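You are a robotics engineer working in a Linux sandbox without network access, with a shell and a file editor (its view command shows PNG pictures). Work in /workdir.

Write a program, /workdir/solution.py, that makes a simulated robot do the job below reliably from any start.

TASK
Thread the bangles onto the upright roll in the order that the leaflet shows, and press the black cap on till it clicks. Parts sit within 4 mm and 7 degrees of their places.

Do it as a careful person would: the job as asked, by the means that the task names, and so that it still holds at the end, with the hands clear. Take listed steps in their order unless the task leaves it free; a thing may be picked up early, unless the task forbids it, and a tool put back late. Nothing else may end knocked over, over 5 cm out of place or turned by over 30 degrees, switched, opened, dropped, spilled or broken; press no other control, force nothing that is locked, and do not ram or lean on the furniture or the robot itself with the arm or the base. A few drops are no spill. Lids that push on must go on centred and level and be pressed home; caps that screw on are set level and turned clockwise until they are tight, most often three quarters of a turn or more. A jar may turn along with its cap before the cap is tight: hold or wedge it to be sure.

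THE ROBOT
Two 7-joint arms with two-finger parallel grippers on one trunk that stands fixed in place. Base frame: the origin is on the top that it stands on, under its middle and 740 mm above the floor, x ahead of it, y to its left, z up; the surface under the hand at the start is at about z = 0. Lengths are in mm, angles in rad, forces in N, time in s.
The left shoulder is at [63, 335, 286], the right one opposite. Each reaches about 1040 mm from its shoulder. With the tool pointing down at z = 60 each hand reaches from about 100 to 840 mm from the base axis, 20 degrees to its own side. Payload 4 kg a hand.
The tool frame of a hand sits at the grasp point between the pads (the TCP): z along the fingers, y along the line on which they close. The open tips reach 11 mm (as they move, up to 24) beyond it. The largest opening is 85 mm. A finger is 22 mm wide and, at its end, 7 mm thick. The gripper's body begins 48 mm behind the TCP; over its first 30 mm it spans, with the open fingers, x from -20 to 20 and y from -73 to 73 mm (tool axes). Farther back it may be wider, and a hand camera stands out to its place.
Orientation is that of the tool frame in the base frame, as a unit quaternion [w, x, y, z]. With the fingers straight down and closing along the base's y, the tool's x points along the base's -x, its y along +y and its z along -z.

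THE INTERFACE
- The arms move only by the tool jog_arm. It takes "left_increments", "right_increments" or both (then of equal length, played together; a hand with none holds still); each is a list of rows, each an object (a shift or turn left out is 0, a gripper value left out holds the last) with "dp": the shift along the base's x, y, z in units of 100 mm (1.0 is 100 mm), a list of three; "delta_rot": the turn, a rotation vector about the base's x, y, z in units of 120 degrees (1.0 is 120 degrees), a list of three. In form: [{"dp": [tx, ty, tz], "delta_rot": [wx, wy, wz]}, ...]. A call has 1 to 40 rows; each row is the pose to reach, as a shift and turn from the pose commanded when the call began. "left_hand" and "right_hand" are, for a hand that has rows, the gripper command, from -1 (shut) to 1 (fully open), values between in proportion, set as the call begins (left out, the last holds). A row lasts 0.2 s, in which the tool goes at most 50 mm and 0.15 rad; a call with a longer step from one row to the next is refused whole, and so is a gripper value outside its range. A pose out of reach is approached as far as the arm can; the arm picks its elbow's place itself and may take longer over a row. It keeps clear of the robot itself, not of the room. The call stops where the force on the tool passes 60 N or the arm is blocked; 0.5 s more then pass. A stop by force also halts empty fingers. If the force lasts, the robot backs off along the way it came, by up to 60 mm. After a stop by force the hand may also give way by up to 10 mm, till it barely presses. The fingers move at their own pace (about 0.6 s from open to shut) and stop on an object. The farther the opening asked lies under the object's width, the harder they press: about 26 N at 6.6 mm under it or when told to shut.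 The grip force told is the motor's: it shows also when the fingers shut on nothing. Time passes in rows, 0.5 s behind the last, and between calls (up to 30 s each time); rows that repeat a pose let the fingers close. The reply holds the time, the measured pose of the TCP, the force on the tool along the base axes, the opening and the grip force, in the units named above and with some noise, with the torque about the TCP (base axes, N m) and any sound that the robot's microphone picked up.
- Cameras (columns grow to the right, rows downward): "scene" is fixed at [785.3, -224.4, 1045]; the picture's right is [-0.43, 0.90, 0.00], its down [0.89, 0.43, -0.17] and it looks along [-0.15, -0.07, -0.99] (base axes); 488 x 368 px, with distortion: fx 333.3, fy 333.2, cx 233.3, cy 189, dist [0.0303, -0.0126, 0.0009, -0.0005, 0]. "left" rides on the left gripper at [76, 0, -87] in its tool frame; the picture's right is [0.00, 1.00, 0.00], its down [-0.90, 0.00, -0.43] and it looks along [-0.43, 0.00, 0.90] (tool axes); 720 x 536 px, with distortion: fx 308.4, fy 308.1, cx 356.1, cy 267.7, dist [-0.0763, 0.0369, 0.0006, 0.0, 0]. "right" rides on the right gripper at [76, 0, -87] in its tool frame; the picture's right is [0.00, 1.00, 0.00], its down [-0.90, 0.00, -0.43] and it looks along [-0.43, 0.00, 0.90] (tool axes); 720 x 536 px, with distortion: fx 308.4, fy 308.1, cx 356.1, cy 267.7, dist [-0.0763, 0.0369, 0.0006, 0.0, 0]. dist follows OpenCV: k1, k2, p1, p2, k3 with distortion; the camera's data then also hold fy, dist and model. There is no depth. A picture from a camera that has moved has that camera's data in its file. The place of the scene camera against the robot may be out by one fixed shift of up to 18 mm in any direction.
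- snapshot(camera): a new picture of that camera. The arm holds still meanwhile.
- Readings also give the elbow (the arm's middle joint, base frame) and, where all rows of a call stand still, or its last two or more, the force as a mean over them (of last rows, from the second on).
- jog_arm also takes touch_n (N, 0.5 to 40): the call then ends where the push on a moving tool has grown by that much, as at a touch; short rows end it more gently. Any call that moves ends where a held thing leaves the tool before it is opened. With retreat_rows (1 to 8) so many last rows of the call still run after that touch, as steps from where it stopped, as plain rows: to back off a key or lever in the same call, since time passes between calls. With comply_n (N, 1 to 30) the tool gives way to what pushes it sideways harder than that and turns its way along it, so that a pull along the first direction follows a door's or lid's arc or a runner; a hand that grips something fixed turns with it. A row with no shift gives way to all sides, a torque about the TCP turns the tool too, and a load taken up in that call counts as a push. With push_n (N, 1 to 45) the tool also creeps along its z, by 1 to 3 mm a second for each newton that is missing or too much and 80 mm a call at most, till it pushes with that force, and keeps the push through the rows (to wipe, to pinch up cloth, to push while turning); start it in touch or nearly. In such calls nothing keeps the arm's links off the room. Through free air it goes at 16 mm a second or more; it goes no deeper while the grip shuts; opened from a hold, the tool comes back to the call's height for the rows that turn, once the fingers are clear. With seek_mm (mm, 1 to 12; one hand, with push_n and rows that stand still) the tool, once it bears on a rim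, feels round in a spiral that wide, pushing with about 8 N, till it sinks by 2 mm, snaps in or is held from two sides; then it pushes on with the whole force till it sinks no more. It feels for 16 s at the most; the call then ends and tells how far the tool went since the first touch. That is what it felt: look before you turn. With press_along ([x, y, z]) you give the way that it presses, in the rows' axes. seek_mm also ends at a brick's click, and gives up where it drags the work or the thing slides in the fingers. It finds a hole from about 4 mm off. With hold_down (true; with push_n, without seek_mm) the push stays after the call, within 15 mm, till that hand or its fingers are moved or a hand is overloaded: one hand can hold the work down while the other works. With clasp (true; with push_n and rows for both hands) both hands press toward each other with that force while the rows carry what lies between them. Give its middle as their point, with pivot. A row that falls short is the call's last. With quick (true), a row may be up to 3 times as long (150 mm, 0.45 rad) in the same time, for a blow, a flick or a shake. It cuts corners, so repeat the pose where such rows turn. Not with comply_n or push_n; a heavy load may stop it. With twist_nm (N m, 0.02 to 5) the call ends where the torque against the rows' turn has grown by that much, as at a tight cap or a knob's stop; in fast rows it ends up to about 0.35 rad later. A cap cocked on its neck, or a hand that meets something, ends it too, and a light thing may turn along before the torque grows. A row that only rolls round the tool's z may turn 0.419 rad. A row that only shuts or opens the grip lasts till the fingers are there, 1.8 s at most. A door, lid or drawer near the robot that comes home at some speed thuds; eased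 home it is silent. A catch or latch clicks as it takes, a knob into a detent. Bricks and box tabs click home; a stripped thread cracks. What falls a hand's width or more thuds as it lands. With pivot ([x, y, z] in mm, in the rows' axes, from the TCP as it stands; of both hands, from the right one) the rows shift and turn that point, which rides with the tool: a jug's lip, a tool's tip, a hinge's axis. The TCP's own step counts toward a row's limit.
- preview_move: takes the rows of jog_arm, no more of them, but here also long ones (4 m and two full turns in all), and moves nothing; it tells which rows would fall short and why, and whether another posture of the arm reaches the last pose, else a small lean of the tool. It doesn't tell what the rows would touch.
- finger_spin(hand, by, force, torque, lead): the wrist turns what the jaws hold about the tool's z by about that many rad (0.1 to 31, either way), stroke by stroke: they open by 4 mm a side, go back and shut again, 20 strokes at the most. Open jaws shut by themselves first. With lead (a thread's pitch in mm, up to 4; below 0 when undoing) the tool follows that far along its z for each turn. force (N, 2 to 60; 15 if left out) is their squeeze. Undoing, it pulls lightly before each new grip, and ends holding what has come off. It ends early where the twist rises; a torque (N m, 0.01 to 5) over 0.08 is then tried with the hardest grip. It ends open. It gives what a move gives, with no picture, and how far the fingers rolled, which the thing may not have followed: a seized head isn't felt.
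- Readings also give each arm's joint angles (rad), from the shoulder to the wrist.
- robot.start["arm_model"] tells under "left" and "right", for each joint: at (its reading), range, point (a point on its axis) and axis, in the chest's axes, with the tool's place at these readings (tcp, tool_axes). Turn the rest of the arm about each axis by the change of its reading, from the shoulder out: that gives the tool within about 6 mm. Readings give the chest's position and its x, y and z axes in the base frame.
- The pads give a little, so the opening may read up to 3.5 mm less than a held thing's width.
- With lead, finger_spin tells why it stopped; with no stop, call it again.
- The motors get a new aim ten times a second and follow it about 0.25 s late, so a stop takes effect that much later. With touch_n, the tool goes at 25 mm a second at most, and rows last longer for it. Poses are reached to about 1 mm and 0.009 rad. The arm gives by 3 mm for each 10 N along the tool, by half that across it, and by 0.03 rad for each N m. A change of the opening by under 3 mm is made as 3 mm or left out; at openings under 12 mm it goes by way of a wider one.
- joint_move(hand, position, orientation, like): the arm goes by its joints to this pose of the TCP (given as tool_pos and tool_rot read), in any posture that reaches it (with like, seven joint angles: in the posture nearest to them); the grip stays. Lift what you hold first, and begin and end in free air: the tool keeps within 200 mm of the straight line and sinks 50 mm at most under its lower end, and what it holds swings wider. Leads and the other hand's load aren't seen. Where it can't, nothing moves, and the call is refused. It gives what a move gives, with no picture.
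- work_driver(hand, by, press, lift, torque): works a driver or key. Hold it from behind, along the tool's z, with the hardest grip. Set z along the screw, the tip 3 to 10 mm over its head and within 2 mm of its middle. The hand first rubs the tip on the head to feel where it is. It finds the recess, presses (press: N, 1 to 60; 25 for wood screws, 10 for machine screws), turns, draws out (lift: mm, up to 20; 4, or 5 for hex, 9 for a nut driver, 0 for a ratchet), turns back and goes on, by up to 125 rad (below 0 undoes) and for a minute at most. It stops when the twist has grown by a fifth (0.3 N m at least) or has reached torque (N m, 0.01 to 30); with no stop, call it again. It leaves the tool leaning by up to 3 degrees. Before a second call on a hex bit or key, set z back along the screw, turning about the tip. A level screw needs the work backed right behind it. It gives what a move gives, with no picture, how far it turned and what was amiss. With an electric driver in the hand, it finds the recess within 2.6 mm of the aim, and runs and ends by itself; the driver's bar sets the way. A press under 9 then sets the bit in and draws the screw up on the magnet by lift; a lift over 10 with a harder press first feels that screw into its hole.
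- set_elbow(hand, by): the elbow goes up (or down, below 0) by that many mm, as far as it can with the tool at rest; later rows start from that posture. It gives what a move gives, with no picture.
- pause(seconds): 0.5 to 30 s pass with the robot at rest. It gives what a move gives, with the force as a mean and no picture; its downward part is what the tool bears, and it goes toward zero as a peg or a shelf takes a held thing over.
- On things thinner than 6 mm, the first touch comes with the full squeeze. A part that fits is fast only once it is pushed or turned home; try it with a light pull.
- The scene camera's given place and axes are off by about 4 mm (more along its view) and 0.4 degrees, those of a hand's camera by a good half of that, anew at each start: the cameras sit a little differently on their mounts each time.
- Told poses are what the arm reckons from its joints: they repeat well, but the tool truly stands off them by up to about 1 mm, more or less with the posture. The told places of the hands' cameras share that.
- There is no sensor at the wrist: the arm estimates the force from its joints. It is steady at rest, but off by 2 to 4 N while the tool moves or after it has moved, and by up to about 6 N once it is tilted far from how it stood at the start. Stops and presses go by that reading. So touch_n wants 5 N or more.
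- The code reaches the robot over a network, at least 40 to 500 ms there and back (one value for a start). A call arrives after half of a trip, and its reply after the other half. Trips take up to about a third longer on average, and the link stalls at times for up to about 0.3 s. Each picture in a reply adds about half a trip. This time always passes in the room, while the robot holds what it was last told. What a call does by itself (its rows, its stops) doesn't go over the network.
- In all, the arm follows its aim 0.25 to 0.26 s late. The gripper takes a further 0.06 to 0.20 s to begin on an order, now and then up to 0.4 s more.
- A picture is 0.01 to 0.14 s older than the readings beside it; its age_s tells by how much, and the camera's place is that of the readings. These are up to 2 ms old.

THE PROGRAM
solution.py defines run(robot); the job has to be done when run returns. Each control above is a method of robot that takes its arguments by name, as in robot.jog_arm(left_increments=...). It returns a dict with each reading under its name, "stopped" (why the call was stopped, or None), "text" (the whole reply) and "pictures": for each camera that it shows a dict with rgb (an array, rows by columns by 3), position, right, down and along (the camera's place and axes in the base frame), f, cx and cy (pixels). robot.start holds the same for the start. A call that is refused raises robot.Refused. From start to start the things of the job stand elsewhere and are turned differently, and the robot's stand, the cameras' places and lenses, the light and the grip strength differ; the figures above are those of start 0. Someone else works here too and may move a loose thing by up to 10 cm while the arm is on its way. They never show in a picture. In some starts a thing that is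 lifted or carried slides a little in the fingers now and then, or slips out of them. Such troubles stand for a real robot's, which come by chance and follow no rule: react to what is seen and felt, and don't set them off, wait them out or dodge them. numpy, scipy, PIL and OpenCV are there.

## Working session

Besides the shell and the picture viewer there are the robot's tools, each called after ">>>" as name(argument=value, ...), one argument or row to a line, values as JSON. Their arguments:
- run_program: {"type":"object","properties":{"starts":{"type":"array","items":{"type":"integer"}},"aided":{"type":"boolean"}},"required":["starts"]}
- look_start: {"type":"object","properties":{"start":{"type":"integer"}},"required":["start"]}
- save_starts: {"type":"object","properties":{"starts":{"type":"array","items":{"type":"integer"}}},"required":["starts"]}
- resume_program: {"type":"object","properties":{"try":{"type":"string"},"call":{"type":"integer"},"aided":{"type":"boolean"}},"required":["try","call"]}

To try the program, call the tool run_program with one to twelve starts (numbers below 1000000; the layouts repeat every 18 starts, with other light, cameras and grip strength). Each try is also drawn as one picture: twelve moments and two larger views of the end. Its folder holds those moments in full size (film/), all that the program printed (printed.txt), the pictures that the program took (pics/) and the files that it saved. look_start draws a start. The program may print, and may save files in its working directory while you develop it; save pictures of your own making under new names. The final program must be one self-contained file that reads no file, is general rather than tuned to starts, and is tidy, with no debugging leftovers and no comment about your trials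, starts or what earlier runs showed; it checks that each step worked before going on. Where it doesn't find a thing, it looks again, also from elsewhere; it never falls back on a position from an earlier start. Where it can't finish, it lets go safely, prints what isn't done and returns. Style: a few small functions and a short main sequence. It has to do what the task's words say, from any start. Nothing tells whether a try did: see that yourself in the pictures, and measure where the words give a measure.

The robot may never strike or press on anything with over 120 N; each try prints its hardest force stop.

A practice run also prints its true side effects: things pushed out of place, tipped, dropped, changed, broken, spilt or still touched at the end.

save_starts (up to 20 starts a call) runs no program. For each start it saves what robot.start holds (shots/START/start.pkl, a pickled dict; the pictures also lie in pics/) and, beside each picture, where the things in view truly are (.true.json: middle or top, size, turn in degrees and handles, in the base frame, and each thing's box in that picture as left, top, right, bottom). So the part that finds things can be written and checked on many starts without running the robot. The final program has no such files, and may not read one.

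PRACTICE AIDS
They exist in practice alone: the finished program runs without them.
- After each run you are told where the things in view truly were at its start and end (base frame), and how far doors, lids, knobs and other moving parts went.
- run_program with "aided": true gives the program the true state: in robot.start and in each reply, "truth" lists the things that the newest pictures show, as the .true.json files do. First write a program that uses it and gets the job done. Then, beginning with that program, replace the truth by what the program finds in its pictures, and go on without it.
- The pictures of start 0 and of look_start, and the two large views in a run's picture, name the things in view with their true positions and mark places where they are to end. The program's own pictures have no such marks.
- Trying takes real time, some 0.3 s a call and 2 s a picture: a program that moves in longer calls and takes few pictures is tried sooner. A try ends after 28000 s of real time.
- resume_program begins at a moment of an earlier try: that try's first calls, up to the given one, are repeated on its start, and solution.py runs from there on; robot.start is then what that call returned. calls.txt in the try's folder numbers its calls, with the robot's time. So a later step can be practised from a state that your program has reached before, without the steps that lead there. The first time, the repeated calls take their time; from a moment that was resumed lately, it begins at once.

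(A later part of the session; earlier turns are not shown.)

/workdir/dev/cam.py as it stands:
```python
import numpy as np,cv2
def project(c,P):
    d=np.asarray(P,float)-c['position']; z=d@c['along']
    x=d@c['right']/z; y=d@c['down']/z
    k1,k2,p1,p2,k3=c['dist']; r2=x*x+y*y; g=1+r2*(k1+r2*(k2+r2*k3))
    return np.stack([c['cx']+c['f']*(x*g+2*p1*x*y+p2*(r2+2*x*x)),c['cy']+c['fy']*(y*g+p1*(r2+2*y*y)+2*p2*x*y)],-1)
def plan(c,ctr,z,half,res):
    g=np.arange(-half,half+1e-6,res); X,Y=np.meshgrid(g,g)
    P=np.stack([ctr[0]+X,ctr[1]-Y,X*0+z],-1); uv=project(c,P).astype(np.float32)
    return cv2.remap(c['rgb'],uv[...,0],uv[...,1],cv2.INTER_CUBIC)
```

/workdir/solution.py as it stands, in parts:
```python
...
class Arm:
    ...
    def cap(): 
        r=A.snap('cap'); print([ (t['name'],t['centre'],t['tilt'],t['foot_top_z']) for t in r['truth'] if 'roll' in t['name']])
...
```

```bash
cd /workdir; cat runs/005_start0/printed.txt | sed -e 's/"right joints allow[^"]*"//; s/ q \[[^]]*\]//' | cut -c1-200 | head -24; ls runs/005_start0/film
```

```text
move t 279.5 aim [ 580 -407  215] at [ 579.7 -407.3  215.2] F [0.5, 0.9, -0.6] w 0.0 g 21.1 stop None []
[('bangle roll', [580.0, -407.0, 81.0], 0, [0.0, 161.0]), ('black roll cap', [580.0, -408.0, 160.0], 0, [153.0, 167.0])]
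move t 281.8 aim [ 580 -407  170] at [ 580.6 -406.7  189.4] F [1.0, 0.5, 0.7] w 0.0 g 16.4 stop stopped in row 8 (right hand): the force on the tool changed by as much as was asked; the commanded pose
[('bangle roll', [580.0, -407.0, 81.0], 0, [0.0, 161.0]), ('black roll cap', [580.0, -408.0, 160.0], 0, [153.0, 167.0])]
move t 283.1 aim [ 580.6 -406.7  188.2] at [ 580.7 -406.7  189.4] F [1.2, 0.1, 2.2] w 0.0 g 15.8 stop None []
move t 284.2 aim [ 580.7 -406.7  188.2] at [ 580.8 -406.7  189.3] F [0.6, 0.3, 4.0] w 0.0 g 16.1 stop None []
move t 285.4 aim [ 580.8 -406.7  188.1] at [ 580.8 -406.7  189.3] F [-0.6, 0.4, 7.0] w 0.0 g 15.7 stop None []
move t 286.6 aim [ 580.8 -406.7  188.1] at [ 580.8 -406.7  189.3] F [-1.0, 0.5, 8.8] w 0.0 g 16.3 stop None []
move t 287.7 aim [ 580.8 -406.7  188.1] at [ 580.8 -406.7  189.2] F [-1.6, 0.6, 10.3] w 0.0 g 15.9 stop None []
move t 288.9 aim [ 580.8 -406.7  188. ] at [ 580.8 -406.7  189.2] F [-2.1, 0.6, 12.0] w 0.0 g 16.3 stop None []
move t 290.1 aim [ 580.8 -406.7  188. ] at [ 580.8 -406.7  189.2] F [-2.6, 0.8, 13.5] w 0.0 g 16.0 stop None []
move t 291.2 aim [ 580.8 -406.7  188. ] at [ 580.8 -406.7  189.1] F [-3.3, 0.9, 15.2] w 0.0 g 15.2 stop None []
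move t 292.4 aim [ 580.8 -406.7  187.9] at [ 580.9 -406.7  189.1] F [-4.0, 0.9, 18.5] w 0.0 g 15.9 stop None []
move t 293.6 aim [ 580.9 -406.7  187.9] at [ 580.9 -406.7  189.1] F [-4.9, 0.9, 20.0] w 0.0 g 15.9 stop None []
move t 294.7 aim [ 580.9 -406.7  187.9] at [ 580.9 -406.7  189. ] F [-5.2, 1.2, 21.7] w 0.0 g 16.0 stop None []
move t 295.9 aim [ 580.9 -406.7  187.8] at [ 580.8 -406.7  189. ] F [-4.3, 1.7, 23.2] w 0.0 g 16.4 stop None []
move t 297.1 aim [ 580.8 -406.7  187.8] at [ 580.7 -406.5  188.1] F [-6.8, 1.9, 24.0] w 0.0 g 16.2 stop None [, 'heard: snap']
[('bangle roll', [580.0, -407.0, 81.0], 0, [0.0, 161.0]), ('black roll cap', [580.0, -407.0, 158.0], 0, [151.0, 165.0])]
move t 298.2 aim [ 580 -407  230] at [ 579.3 -407.   215.7] F [2.0, 0.0, -2.1] w 0.0 g 21.3 stop None []
[('bangle roll', [580.0, -407.0, 81.0], 0, [0.0, 161.0]), ('black roll cap', [580.0, -407.0, 158.0], 0, [151.0, 165.0])]
move t 301.6 aim [ 500 -407  230] at [ 500.8 -406.1  233.6] F [2.1, 2.5, -1.6] w 84.8 g 0.0 stop stopped in row 7 (right hand): the arm was blocked (upper arm on something outside); the commanded pose
move t 303.5 aim [ 500 -407  130] at [ 504.8 -403.8  207. ] F [2.1, 1.7, -1.7] w 84.8 g 0.1 stop stopped in row 2 (right hand): the arm was blocked (upper arm on something outside); the commanded pose
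[('bangle roll', [580.0, -407.0, 81.0], 0, [0.0, 161.0]), ('black roll cap', [580.0, -407.0, 158.0], 0, [151.0, 165.0])]
00_0s.png
01_20s.png
02_44s.png
03_65s.png
04_83s.png
05_103s.png
06_130s.png
07_156s.png
08_185s.png
09_217s.png
10_273s.png
11_304s.png
```

View /workdir/runs/005_start0/film.png

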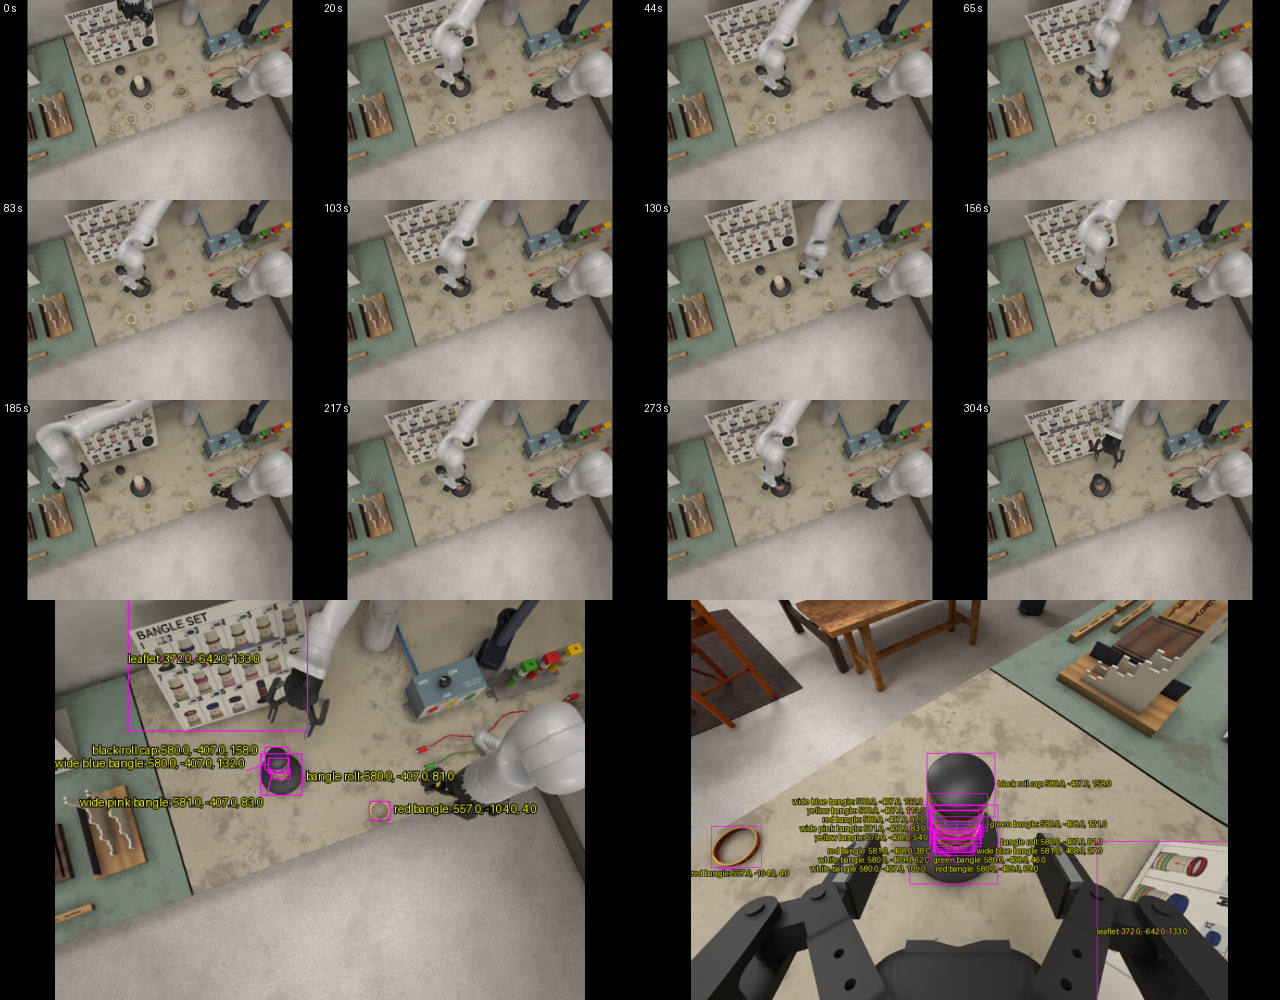

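```bash
cd /workdir
python3 -c "
import sys;sys.path.insert(0,'dev')
from cam import *
import pickle,json
for i in range(18):
    d=pickle.load(open(f'shots/{i}/start.pkl','rb')); print(i,d['right_joint angles'],d['right_elbow'],d['left_joint angles'],d['left_elbow'])
ims=[]
for i in [11,14]:
    c=pickle.load(open(f'shots/{i}/start.pkl','rb'))['pictures']['scene']
    im=plan(c,(500,-200),0,900,2)[:900,:900,::-1].copy()
    for k in range(-400,1401,200):
        cv2.line(im,((k+400)//2,0),((k+400)//2,900),(0,0,255),1);cv2.putText(im,str(k),((k+400)//2,12),0,.4,(0,255,255))
    for k in range(-1000,701,200):
        cv2.line(im,(0,(700-k)//2),(900,(700-k)//2),(0,0,255),1);cv2.putText(im,str(k),(0,(700-k)//2),0,.4,(0,255,255))
    ims.append(im)
cv2.imwrite('v/a.png',np.hstack(ims))
ims=[]
for i in range(18):
    c=pickle.load(open(f'shots/{i}/start.pkl','rb'))['pictures']['scene']
    t=[t for t in json.load(open(f'shots/{i}/pics/000_scene.true.json'))['things'] if t['name']=='leaflet'][0]
    a=np.radians(t['yaw']);u=np.array([np.cos(a),np.sin(a),0]);n=np.array([u[1],-u[0],0]);w=-n*np.sin(.52)+np.array([0,0,np.cos(.52)])
    o=np.array([*t['centre'][:2],0])+96*n
    U,V=np.meshgrid(np.arange(-220,220,1.4),np.arange(310,-10,-1.4))
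    uv=project(c,o+U[...,None]*u+V[...,None]*w).astype(np.float32)
    im=cv2.remap(c['rgb'],uv[...,0],uv[...,1],cv2.INTER_CUBIC)[:,:,::-1].astype(float)
    ims.append(np.clip(im*230/np.percentile(im,90),0,255).astype(np.uint8))
cv2.imwrite('v/b.png',np.vstack([np.hstack(ims[r*6:r*6+6]) for r in range(3)]))
L=pickle.load(open('runs/004_start0/log.pkl','rb'))+pickle.load(open('runs/003_start0/log.pkl','rb'))
S={t['name']:t for l in L for t in l['truth'] if 'bangle' not in t['name']}
for t in S.values(): print(t)
"
```

```text
0 [0.11, 0.155, 0.646, 1.595, -0.093, 1.424, -2.597] [129.2, -329.2, 701.1] [0.52, 0.759, -0.305, 0.71, 0.209, 1.689, 2.421] [313.0, 191.0, 592.1]
1 [-0.319, 0.422, 0.463, 1.377, -0.188, 1.384, -2.36] [224.0, -391.9, 667.9] [0.831, 0.651, 0.054, 0.974, -0.033, 1.518, 2.354] [234.9, 144.0, 621.1]
2 [0.478, 0.318, 1.105, 1.702, -0.295, 1.302, -2.456] [184.9, -275.9, 684.1] [0.6, 0.731, -0.042, 0.761, 0.028, 1.651, 2.512] [294.3, 174.9, 599.0]
3 [0.436, 0.232, 0.96, 1.7, -0.195, 1.311, -2.58] [154.9, -295.0, 693.9] [0.691, 0.89, -0.129, 0.504, 0.101, 1.751, 2.386] [314.9, 125.0, 551.1]
4 [-0.243, 0.454, 0.55, 1.361, -0.234, 1.391, -2.353] [240.0, -382.1, 662.1] [0.833, 0.651, 0.056, 0.908, -0.033, 1.583, 2.351] [235.9, 143.9, 620.0]
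5 [0.122, 0.197, 0.66, 1.73, -0.129, 1.258, -2.571] [146.0, -326.0, 698.1] [0.764, 0.654, -0.086, 0.995, 0.052, 1.492, 2.304] [247.9, 157.0, 620.0]
6 [-2.302, -0.674, -1.112, 1.674, -0.606, 1.766, -1.979] [230.9, -126.0, 610.9] [0.777, 0.593, 0.063, 0.806, -0.035, 1.744, 2.41] [231.0, 168.1, 634.0]
7 [-0.213, 0.08, 0.312, 1.663, -0.024, 1.4, -2.611] [93.9, -343.0, 704.8] [0.62, 0.775, -0.087, 0.754, 0.061, 1.614, 2.461] [302.1, 164.0, 587.1]
8 [0.136, 0.253, 0.801, 1.669, -0.188, 1.299, -2.44] [168.9, -323.1, 692.0] [0.613, 0.782, -0.119, 0.67, 0.084, 1.691, 2.456] [305.1, 162.9, 585.0]
9 [0.188, 0.154, 0.796, 1.702, -0.112, 1.333, -2.513] [129.1, -324.9, 700.9] [0.571, 0.754, -0.169, 0.77, 0.115, 1.621, 2.452] [304.0, 178.9, 592.8]
10 [-2.428, -0.696, -1.283, 1.693, -0.667, 1.656, -1.983] [260.8, -142.8, 604.9] [0.567, 0.724, -0.117, 0.798, 0.077, 1.621, 2.491] [297.0, 185.1, 600.9]
11 [-0.536, 0.391, 0.208, 1.415, -0.08, 1.342, -2.395] [196.0, -417.9, 674.0] [0.689, 0.513, 0.003, 0.956, -0.002, 1.672, 2.454] [221.9, 201.9, 653.1]
12 [0.539, 0.375, 1.292, 1.518, -0.36, 1.518, -2.386] [201.9, -256.0, 675.1] [0.782, 0.62, 0.058, 0.709, -0.033, 1.812, 2.396] [237.0, 160.9, 628.2]
13 [0.171, 0.178, 0.674, 1.494, -0.112, 1.508, -2.639] [139.1, -323.0, 699.0] [0.724, 0.557, 0.016, 0.824, -0.007, 1.761, 2.429] [230.0, 186.8, 643.1]
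14 [-0.29, 0.323, 0.36, 1.557, -0.117, 1.281, -2.477] [187.9, -375.0, 683.9] [0.644, 0.672, -0.384, 0.862, 0.237, 1.641, 2.206] [270.9, 178.0, 617.0]
15 [0.253, 0.082, 0.653, 1.787, -0.052, 1.29, -2.728] [99.1, -326.9, 704.9] [0.562, 0.73, -0.134, 0.768, 0.089, 1.649, 2.484] [299.1, 185.9, 600.0]
16 [-0.295, 0.372, 0.183, 1.333, -0.066, 1.442, -2.667] [205.1, -381.0, 677.0] [0.686, 0.543, -0.042, 0.85, 0.023, 1.749, 2.423] [230.9, 195.9, 645.9]
17 [0.515, 0.257, 1.178, 1.566, -0.237, 1.477, -2.468] [162.0, -283.0, 691.2] [0.698, 0.539, -0.017, 0.892, 0.009, 1.709, 2.428] [227.9, 195.0, 646.9]
{'name': 'black roll cap', 'centre': [539.0, -563.0, 7.0], 'size': [56.0, 56.0, 14.0], 'yaw': -155.0, 'tilt': 0, 'foot_top_z': [0.0, 14.0]}
{'name': 'green hose plug', 'centre': [375.0, -24.0, 7.0], 'size': [17.0, 15.0, 45.0], 'yaw': -135.0, 'tilt': 90, 'foot_top_z': [-4.0, 18.0]}
{'name': 'leaflet', 'centre': [372.0, -642.0, 133.0], 'size': [420.0, 193.0, 265.0], 'yaw': 134.0, 'tilt': 0, 'foot_top_z': [0.0, 265.0]}
{'name': 'stepped side', 'centre': [901.0, -730.0, 94.0], 'size': [6.0, 140.0, 176.0], 'yaw': 135.0, 'tilt': 0, 'foot_top_z': [6.0, 182.0]}
{'name': 'yellow hose plug', 'centre': [414.0, 15.0, 7.0], 'size': [17.0, 15.0, 45.0], 'yaw': -135.0, 'tilt': 90, 'foot_top_z': [-4.0, 18.0]}
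{'name': 'red hose plug', 'centre': [336.0, -63.0, 7.0], 'size': [17.0, 15.0, 45.0], 'yaw': -135.0, 'tilt': 90, 'foot_top_z': [-4.0, 18.0]}
```

View /workdir/v/a.png

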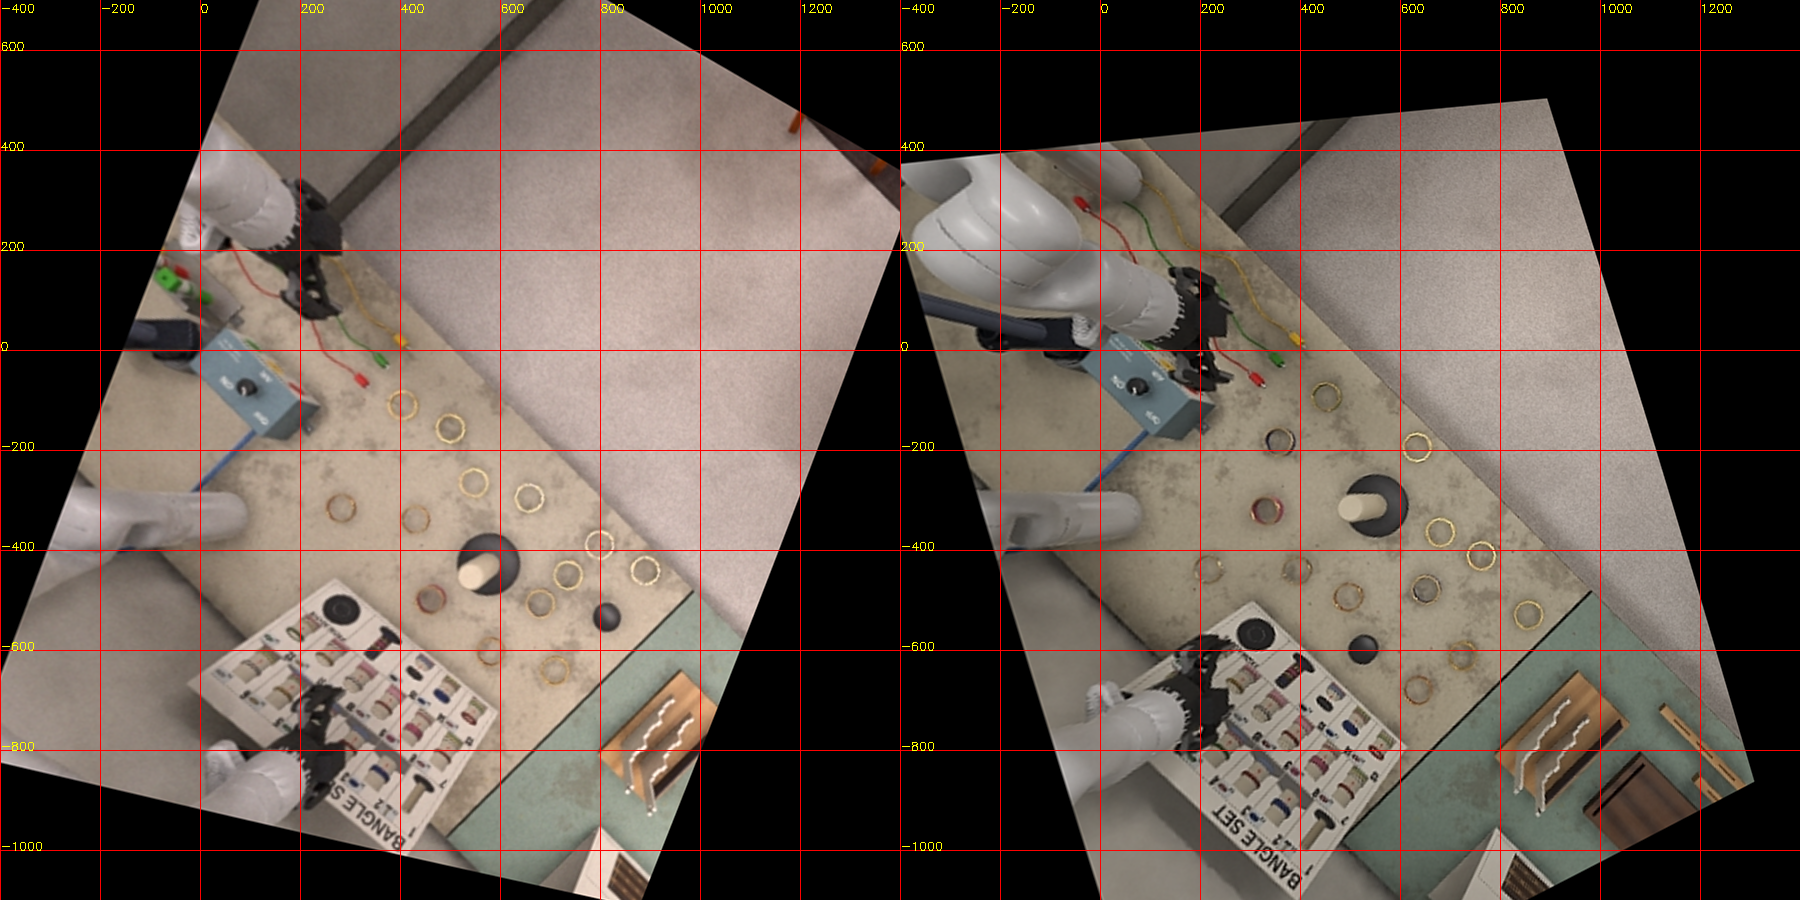

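View /workdir/v/b.png

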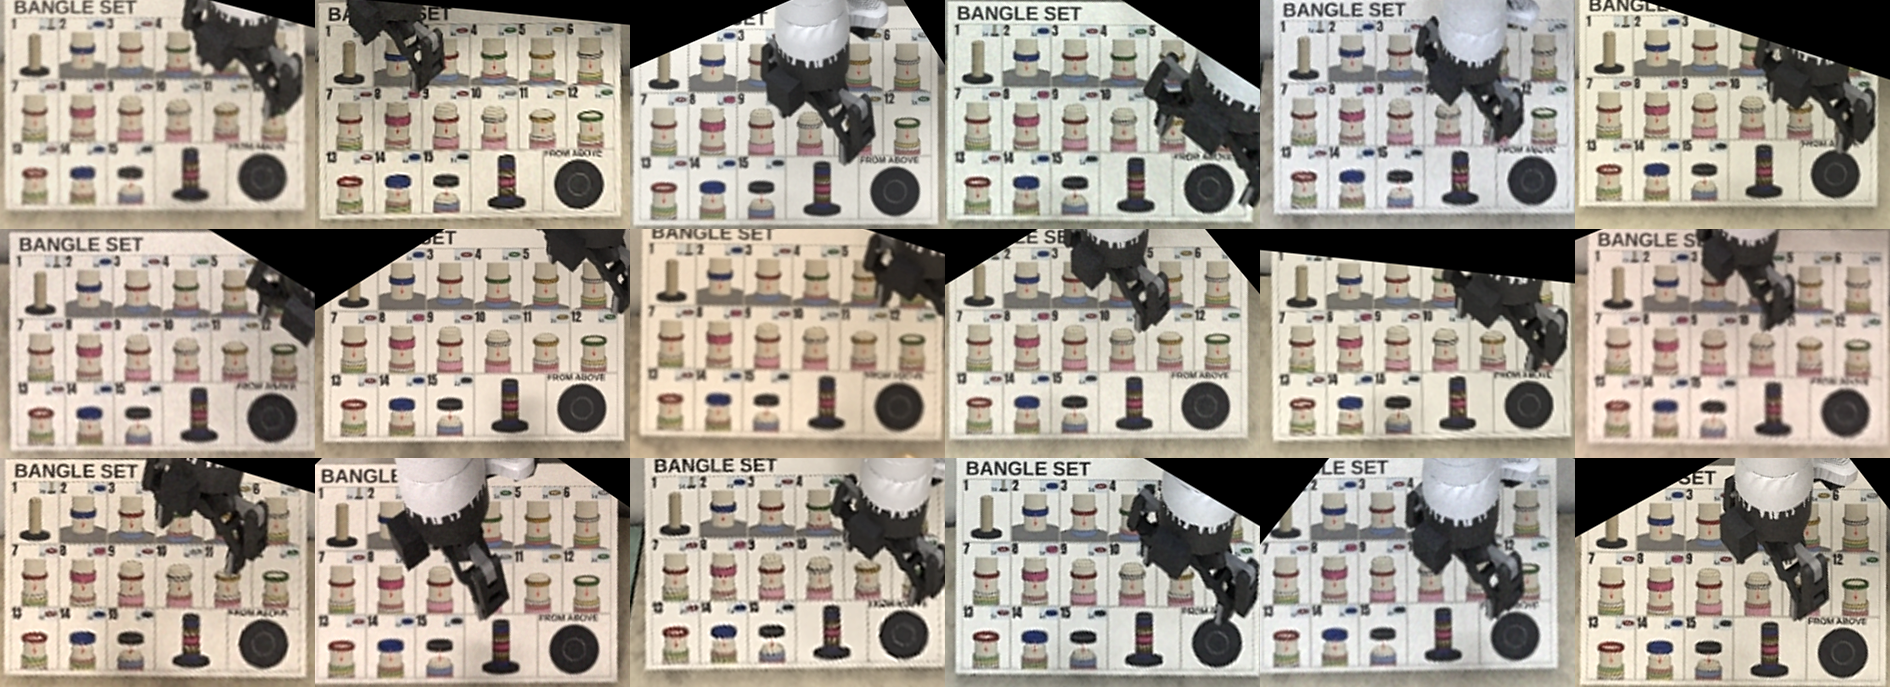

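```bash
cd /workdir; df -h . | tail -1; du -sh runs/*; ls runs/004_start0/pics | head -12; cat > dev/motion.py <<'EOF'
import time
from collections import namedtuple

import cv2
import numpy as np
from scipy.optimize import least_squares, linear_sum_assignment, minimize
from scipy.spatial import cKDTree
from scipy.spatial.transform import Rotation

UP = np.array([0.0, 0.0, 1.0])
SHOULDER = np.array([62.0, -335.0, 286.0])
UPPER_ARM, FOREARM, WRIST_TO_TCP = 421.0, 314.0, 310.0
TIP = 20.0                      # finger tips beyond the TCP when they hold a part
HAND = np.array([               # spheres (x, y, z, radius) round the hand, in tool axes
    (0, 38, 8, 11), (0, -38, 8, 11), (0, 42, -14, 16), (0, -42, -14, 16),
    (0, 50, -40, 22), (0, -50, -40, 22), (0, 48, -66, 26), (0, -48, -66, 26),
    (0, 0, -90, 42), (76, 0, -98, 34), (0, 0, -140, 48), (0, 0, -200, 52), (0, 0, -260, 55)], float)

Pose = namedtuple("Pose", "pos head tilt")   # head: the camera's side; tilt: the fingers' lean to it


def flat(angle):
    return np.stack([np.cos(angle), np.sin(angle), 0 * angle], -1)


def bearing(point):
    return np.arctan2(point[1] - SHOULDER[1], point[0] - SHOULDER[0])


def axes(head, tilt):
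    x = np.cos(tilt) * flat(head) + np.sin(tilt) * UP
    z = np.sin(tilt) * flat(head) - np.cos(tilt) * UP
    return np.column_stack([x, np.cross(z, x), z])


def posture(pose):
    """Wrist and elbow with the elbow straight up, or None where the arm would near a limit."""
    z = axes(pose.head, pose.tilt)[:, 2]
    wrist = pose.pos - WRIST_TO_TCP * z
    span, out = np.linalg.norm(wrist - SHOULDER), flat(bearing(wrist))
    if not 285 < span < 715 or abs(pose.head - bearing(wrist)) > 2.2:
        return None
    rise = np.arcsin((wrist[2] - SHOULDER[2]) / span) + np.arccos(
        (UPPER_ARM ** 2 + span ** 2 - FOREARM ** 2) / (2 * UPPER_ARM * span))
    elbow = SHOULDER + UPPER_ARM * (np.cos(rise) * out + np.sin(rise) * UP)
    bend, side = np.cross((wrist - elbow) / FOREARM, z), np.cross(UP, out)
    if rise > 1.7 or bend @ side < max(0.15, 0.6 * np.linalg.norm(bend)) or (wrist - elbow) @ z < -0.33 * FOREARM:
        return None
    return wrist, elbow


def clearance(pose, obstacles):
    """Least distance from hand and forearm to the obstacles; very low if the pose is out of reach."""
    joints = posture(pose)
    if joints is None:
        return -999.0
    centres = np.vstack([pose.pos + HAND[:, :3] @ axes(pose.head, pose.tilt).T, np.linspace(*joints, 5)])
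    return (obstacles.query(centres)[0] - np.r_[HAND[:, 3], [56.0] * 5]).min()


def between(a, b, step=35.0):
    turn = abs(b.head - a.head) + abs(b.tilt - a.tilt)
    n = int(max(np.linalg.norm(b.pos - a.pos) / step, turn / 0.13)) + 1
    return [Pose(*(p + (q - p) * k / n for p, q in zip(a, b))) for k in range(1, n + 1)]


def shifted(pose, by):
    return pose._replace(pos=pose.pos + by)


def in_reach(pose):
    """The nearest pose at the same height that the arm takes with ease."""
    for by in sorted(range(-300, 301, 10), key=abs):
        near = shifted(pose, by * flat(bearing(pose.pos)))
        if posture(near):
            return near
    return pose


class Arm:
    """The right arm with its latest readings."""

    def __init__(self, robot):
        self.robot, self.now = robot, robot.start

    @property
    def rot(self):
        return Rotation.from_quat(np.roll(self.now["right_tool_rot"], -1)).as_matrix()

    @property
    def pose(self):
        r = self.rot
        return Pose(np.array(self.now["right_tool_pos"]), np.arctan2(r[0, 1], -r[1, 1]), np.arctan2(r[2, 0], -r[2, 2]))

    @property
    def width(self):
        return self.now["right_width"]

    def follow(self, path, width=None, **options):
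        """Plays the poses as rows; true if the arm went all the way."""
        if width is not None:
            options["right_hand"] = width / 42.5 - 1
        for first in range(0, len(path), 40):
            here, back = self.pose.pos, self.rot.T
            rows = [{"dp": list((p.pos - here) / 100),
                     "delta_rot": list(Rotation.from_matrix(axes(p.head, p.tilt) @ back).as_rotvec(degrees=True) / 120)}
                    for p in path[first:first + 40]]
            self.now = self.robot.jog_arm(right_increments=rows, **options)
            if self.now["stopped"] or "out of reach" in self.now["text"]:
                return False
        return True

    def go(self, goal, step=35.0, rest=1, **options):
        return self.follow(between(self.pose, goal, step) + [goal] * rest, **options)

    def grip(self, width):
        self.follow([self.pose] * 3, width)

    def travel(self, goal, obstacles, width=None):
        """Goes by the lowest way that stays clear of the obstacles."""
        start, best = self.pose, None
        need = min(25.0, clearance(start, obstacles) - 3, clearance(goal, obstacles) - 3)
        for height in range(0, 400, 40):
            stops = [start] + [in_reach(shifted(p, max(0, height - p.pos[2]) * UP)) for p in (start, goal)] + [goal]
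            path = [in_reach(p) for a, b in zip(stops, stops[1:]) for p in between(a, b)][:-1] + [goal]
            room = min(clearance(p, obstacles) for p in path)
            if best is None or room > best[0]:
                best = room, path
            if room >= need:
                break
        path = [p for a, b in zip([start] + best[1], best[1]) for p in between(a, b, 45.0)]
        return self.follow(path + [goal], width)


def get_ready(arm):
    """Swings the left arm aside and brings the right one elbow up, its camera on the far side."""
    def rows(hand, goal):
        shift = np.array(goal) - arm.now[hand + "_tool_pos"]
        up = max(shift[2], 0) * UP
        return [{"dp": list(p / 100)} for p in np.vstack([np.linspace(0 * up, up, 5), np.linspace(up, shift, 14)])]
    arm.now = arm.robot.jog_arm(left_increments=rows("left", (600, 310, 360)), right_increments=rows("right", (500, -370, 390)))
    quat = np.roll(Rotation.from_matrix(axes(0.0, 0.0)).as_quat(), 1)
    arm.now = arm.robot.joint_move(hand="right", position=[500, -370, 390], orientation=list(quat),
                                   like=[-0.08, 0.3, 0, 1.15, 0, 1.7, 0.08])


def grasp_poses(centre):
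    """Ways to hold a part lying at this place, with the tips just over the table; the plainest first."""
    ways = []
    for turn in np.radians(np.arange(-100, 101, 10)):
        for tilt in np.radians(np.arange(-24, 49, 3)):
            head, aside = bearing(centre) + turn, np.clip(-30 * tilt, -8, 8)
            lowest = 1.5 + 11 * abs(np.sin(tilt)) + aside * np.sin(tilt)
            pos = np.array([centre[0], centre[1], lowest]) - axes(head, tilt) @ (aside, 0, TIP)
            ways.append((abs(tilt) + 0.12 * abs(turn), Pose(pos, head, tilt)))
    return sorted(ways, key=lambda way: way[0])


def plan_grasp(centre, obstacles):
    best = None
    for cost, pose in grasp_poses(centre):
        if best and cost > best[0]:
            break
        room = min(clearance(shifted(pose, h * UP), obstacles) for h in (0, 20, 45))
        cost += max(0, 12 - room) * 0.05
        if best is None or cost < best[0]:
            best = cost, pose, room
    return best[1:]
EOF
cat > dev/logger.py <<'EOF'
import pickle
np.set_printoptions(precision=1, suppress=True, linewidth=200)
class Spy:
    """dev wrapper: logs every call"""
    def __init__(s,robot):
        s.r=robot; s.start=robot.start; s.Refused=robot.Refused; s.log=[]; s.n=0; s.now=robot.start; s.tag=''; s.truth=robot.start.get('truth')
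    def __getattr__(s,name):
        def call(**kw):
            if name=='snapshot': s.tag=sys._getframe(2).f_code.co_name if not s.tag else s.tag
            r=getattr(s.r,name)(**kw); s.n+=1
            if name=='snapshot':
                s.truth=r.get('truth')
                s.log.append(dict(n=s.n,tag=s.tag,cam=kw['camera'],truth=s.truth,pos=s.now['right_tool_pos'],quat=s.now['right_tool_rot'],width=s.now['right_width'])); s.tag=''
            elif 'time' in r:
                s.now=r
                x=[l[:110] for l in r['text'].split('\n') if not l.startswith(('left_','right_','chest','time','right joints allow','left joints allow'))]
                print(f"  #{s.n} {name[:5]} t{r['time']}",np.array(r['right_tool_pos']),'F',np.array(r['right_force']),'w',r['right_width'],'q',np.array(r['right_joint angles']),*(['!!']+x if x else []))
            return r
        return call
    def save(s): pickle.dump(s.log,open('log.pkl','wb'))
import sys
EOF
cat > dev/e4.py <<'EOF'
ORDER='blue red green yellow white red pink red white yellow green red blue cap'.split()
def cloud(T,skip=None):
    P=[]; a=np.linspace(0,2*np.pi,40,endpoint=False)
    for t in T:
        c=np.array([*t['centre'][:2],0])
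        if t['name']=='leaflet':
            u=flat(np.radians(t['yaw']));n=np.array([u[1],-u[0],0]);w=-n*np.sin(.52)+UP*np.cos(.52)
            P+=[c+96*n+i*u+j*w for i in np.linspace(-210,210,29) for j in np.linspace(0,305,21)]
        elif t['name']=='bangle roll':
            P+=[*(c+62*flat(a)+20*UP)]+[p for z in range(20,170,10) for p in c+27*flat(a)+z*UP]
        elif t is not skip and t['centre'][2]<25: P+=[*(c+27*flat(a)+t['foot_top_z'][1]*UP)]
    return cKDTree(np.array(P))
def run(robot):
    R=Spy(robot); A=Arm(R)
    def snap(tag,cam='right'):
        R.tag=tag; R.snapshot(camera=cam); return R.truth
    def world(): return [t for t in snap('w','scene') if 'bangle' in t['name'] or 'cap' in t['name'] or t['name']=='leaflet']
    def near(T,name,p): 
        c=[t for t in T if t['name']==name]
        return min(c,key=lambda t:np.linalg.norm(np.array(t['centre'])-p)) if c else None
    try:
        get_ready(A); T=world(); ob=cloud(T)
        for x,y,hd,tl in [(500,-370,0,0),(400,-250,40,-5),(560,-200,60,15),(720,-380,0,25),(640,-520,-60,15),(520,-400,-90,0)]:
            A.travel(in_reach(Pose(np.array([x,y,330.]),np.radians(hd),np.radians(tl))),ob); snap('survey')
        lf=near(T,'leaflet',0); u=flat(np.radians(lf['yaw'])); n=np.array([u[1],-u[0],0]); c=np.array([*lf['centre'][:2],0])
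        for s,o,z in [(0,150,300),(-100,95,250),(100,95,250)]:
            A.travel(in_reach(Pose(c+s*u+o*n+z*UP,np.radians(lf['yaw']-90),-.5)),ob); snap('leaflet')
        stack=20; k=0; tries=0
        while k<14 and tries<20:
            tries+=1; col=ORDER[k]
            roll=np.array(near(T,'bangle roll',0)['centre'])
            b=[t for t in T if col in t['name'] and t['centre'][2]<25][0]; p=np.array(b['centre']); ob=cloud(T,b)
            g,room=plan_grasp(p,ob); print('====',k,col,p,'turn',np.degrees(g.head-bearing(p)).round(),'tilt',np.degrees(g.tilt).round(),'room',round(room,1))
            A.travel(in_reach(shifted(g,170*UP)),ob,68); t=near(snap('high '+col),b['name'],p); print('high',t and t['centre'])
            A.travel(shifted(g,40*UP),ob); t=near(snap('low '+col),b['name'],p); print('low',t and t['centre'])
            if t is None or np.linalg.norm(t['centre']-p)>2:
                print('MOVED'); A.travel(Pose(np.array([400,-250,330.]),.5,0),ob); T=world(); continue
            A.go(g,touch_n=6); A.grip(46); t=near(snap('grip '+col),b['name'],p); off=A.rot.T@(np.array([p[0],p[1],0])-A.pose.pos)
            def inhand(tag):
                t=near(snap(tag+' '+col),b['name'],A.pose.pos); 
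                if t: print(tag,'in hand',A.rot.T@(np.array(t['centre'])-A.pose.pos),'tilt',t['tilt'],'w',A.width, t['centre'])
                return t
            inhand0=A.rot.T@(p-A.pose.pos); print('grip in hand',inhand0)
            A.go(shifted(g,40*UP)); inhand('lift')
            hd=bearing(roll); top=Pose(np.array([roll[0],roll[1],161])-axes(hd,g.tilt)@off,hd,g.tilt)
            A.travel(shifted(top,45*UP),ob); A.go(shifted(top,15*UP)); t=inhand('over')
            r2=near(R.truth,'bangle roll',0); print('roll',r2['centre'])
            if A.width<50:
                print('DROPPED'); A.travel(Pose(np.array([400,-250,330.]),.5,0),ob,68); T=world(); print([(t['name'],t['centre'],t['tilt']) for t in T if col in t['name']]); snap('after drop'); continue
            d=np.array(r2['centre'])-np.array(t['centre']); d[2]=0
            if np.linalg.norm(d)>2: print('SHIFT',d); top=shifted(top,d); A.go(shifted(top,15*UP)); inhand('over2')
            if col=='cap':
                A.go(shifted(top,-12*UP),touch_n=8); A.grip(72); A.go(shifted(top,60*UP)); snap('cap on')
                P=Pose(np.array([*r2['centre'][:2],205.]),hd,0.); A.go(P,width=0,rest=3); A.go(shifted(P,-30*UP),touch_n=6)
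                for i in range(8):
                    A.go(shifted(A.pose,-3*UP),rest=2)
                    if 'heard' in A.now['text'] or A.now['right_force'][2]>50: break
                A.go(shifted(P,20*UP)); A.grip(85)
            else:
                A.go(shifted(top,max(-63,stack+3-161)*UP),touch_n=6); inhand('down'); A.grip(70); A.go(shifted(top,45*UP))
            A.go(shifted(top,60*UP+70*flat(hd))); snap('stack %d'%k)
            T.remove(b); stack+=b['size'][2]; k+=1
    finally: R.save()
EOF
cat dev/motion.py dev/logger.py dev/e4.py > solution.py
cat > dev/t_plan.py <<'EOF'
exec(open('solution.py').read())
import json
for i in range(18):
    T=json.load(open(f'shots/{i}/pics/000_scene.true.json'))['things']
    T=[t for t in T if 'bangle' in t['name'] or 'cap' in t['name'] or t['name']=='leaflet']
    o=[];t0=time.time()
    for b in T:
        if b['centre'][2]<25:
            p=np.array(b['centre']); g,room=plan_grasp(p,cloud(T,b))
            if abs(g.head-bearing(p))>.01 or abs(g.tilt)>.3 or room<10: o.append((int(np.linalg.norm(p[:2]-SHOULDER[:2])),round(np.degrees(g.head-bearing(p))),round(np.degrees(g.tilt)),round(room)))
    print(i,len(T),o,round(time.time()-t0,1))
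EOF
python3 dev/t_plan.py
```

```text
/dev/vda        252G  1.6G   80G   2% /
19M	runs/002_start0
20M	runs/003_start0
118M	runs/004_start0
13M	runs/005_start0
000_left.json
000_left.png
000_right.json
000_right.png
000_scene.json
000_scene.png
005_right.json
005_right.png
009_right.json
009_right.png
015_right.json
015_right.png
0 16 [(805, 0, 21, 56)] 0.4
1 16 [] 0.5
2 16 [(797, 0, 18, 66), (814, 0, 21, 61)] 0.5
3 16 [(805, 0, 21, 45)] 0.5
4 16 [(431, 10, 0, 15)] 0.4
5 16 [(826, 0, 24, 50), (883, 0, 33, 53)] 0.5
6 16 [(826, 0, 24, 34), (809, 0, 21, 59)] 0.5
7 16 [(874, 0, 33, 49), (789, 0, 18, 57)] 0.5
8 16 [(490, 20, 0, 15), (854, 0, 27, 30)] 0.5
9 16 [(844, 0, 27, 51), (417, 20, 0, 17)] 0.5
10 16 [(910, 0, 39, 51)] 0.5
11 16 [(841, 0, 27, 39), (651, 10, 0, 16)] 0.5
12 16 [(801, 0, 18, 58), (434, 10, 0, 24)] 0.4
13 16 [(809, 0, 21, 58), (730, -20, 6, 14)] 0.5
14 16 [(830, 0, 24, 75)] 0.5
15 16 [(800, 0, 18, 33), (497, -10, 0, 14)] 0.5
16 16 [(843, 0, 27, 81)] 0.5
17 16 [(846, 0, 27, 37)] 0.5
```

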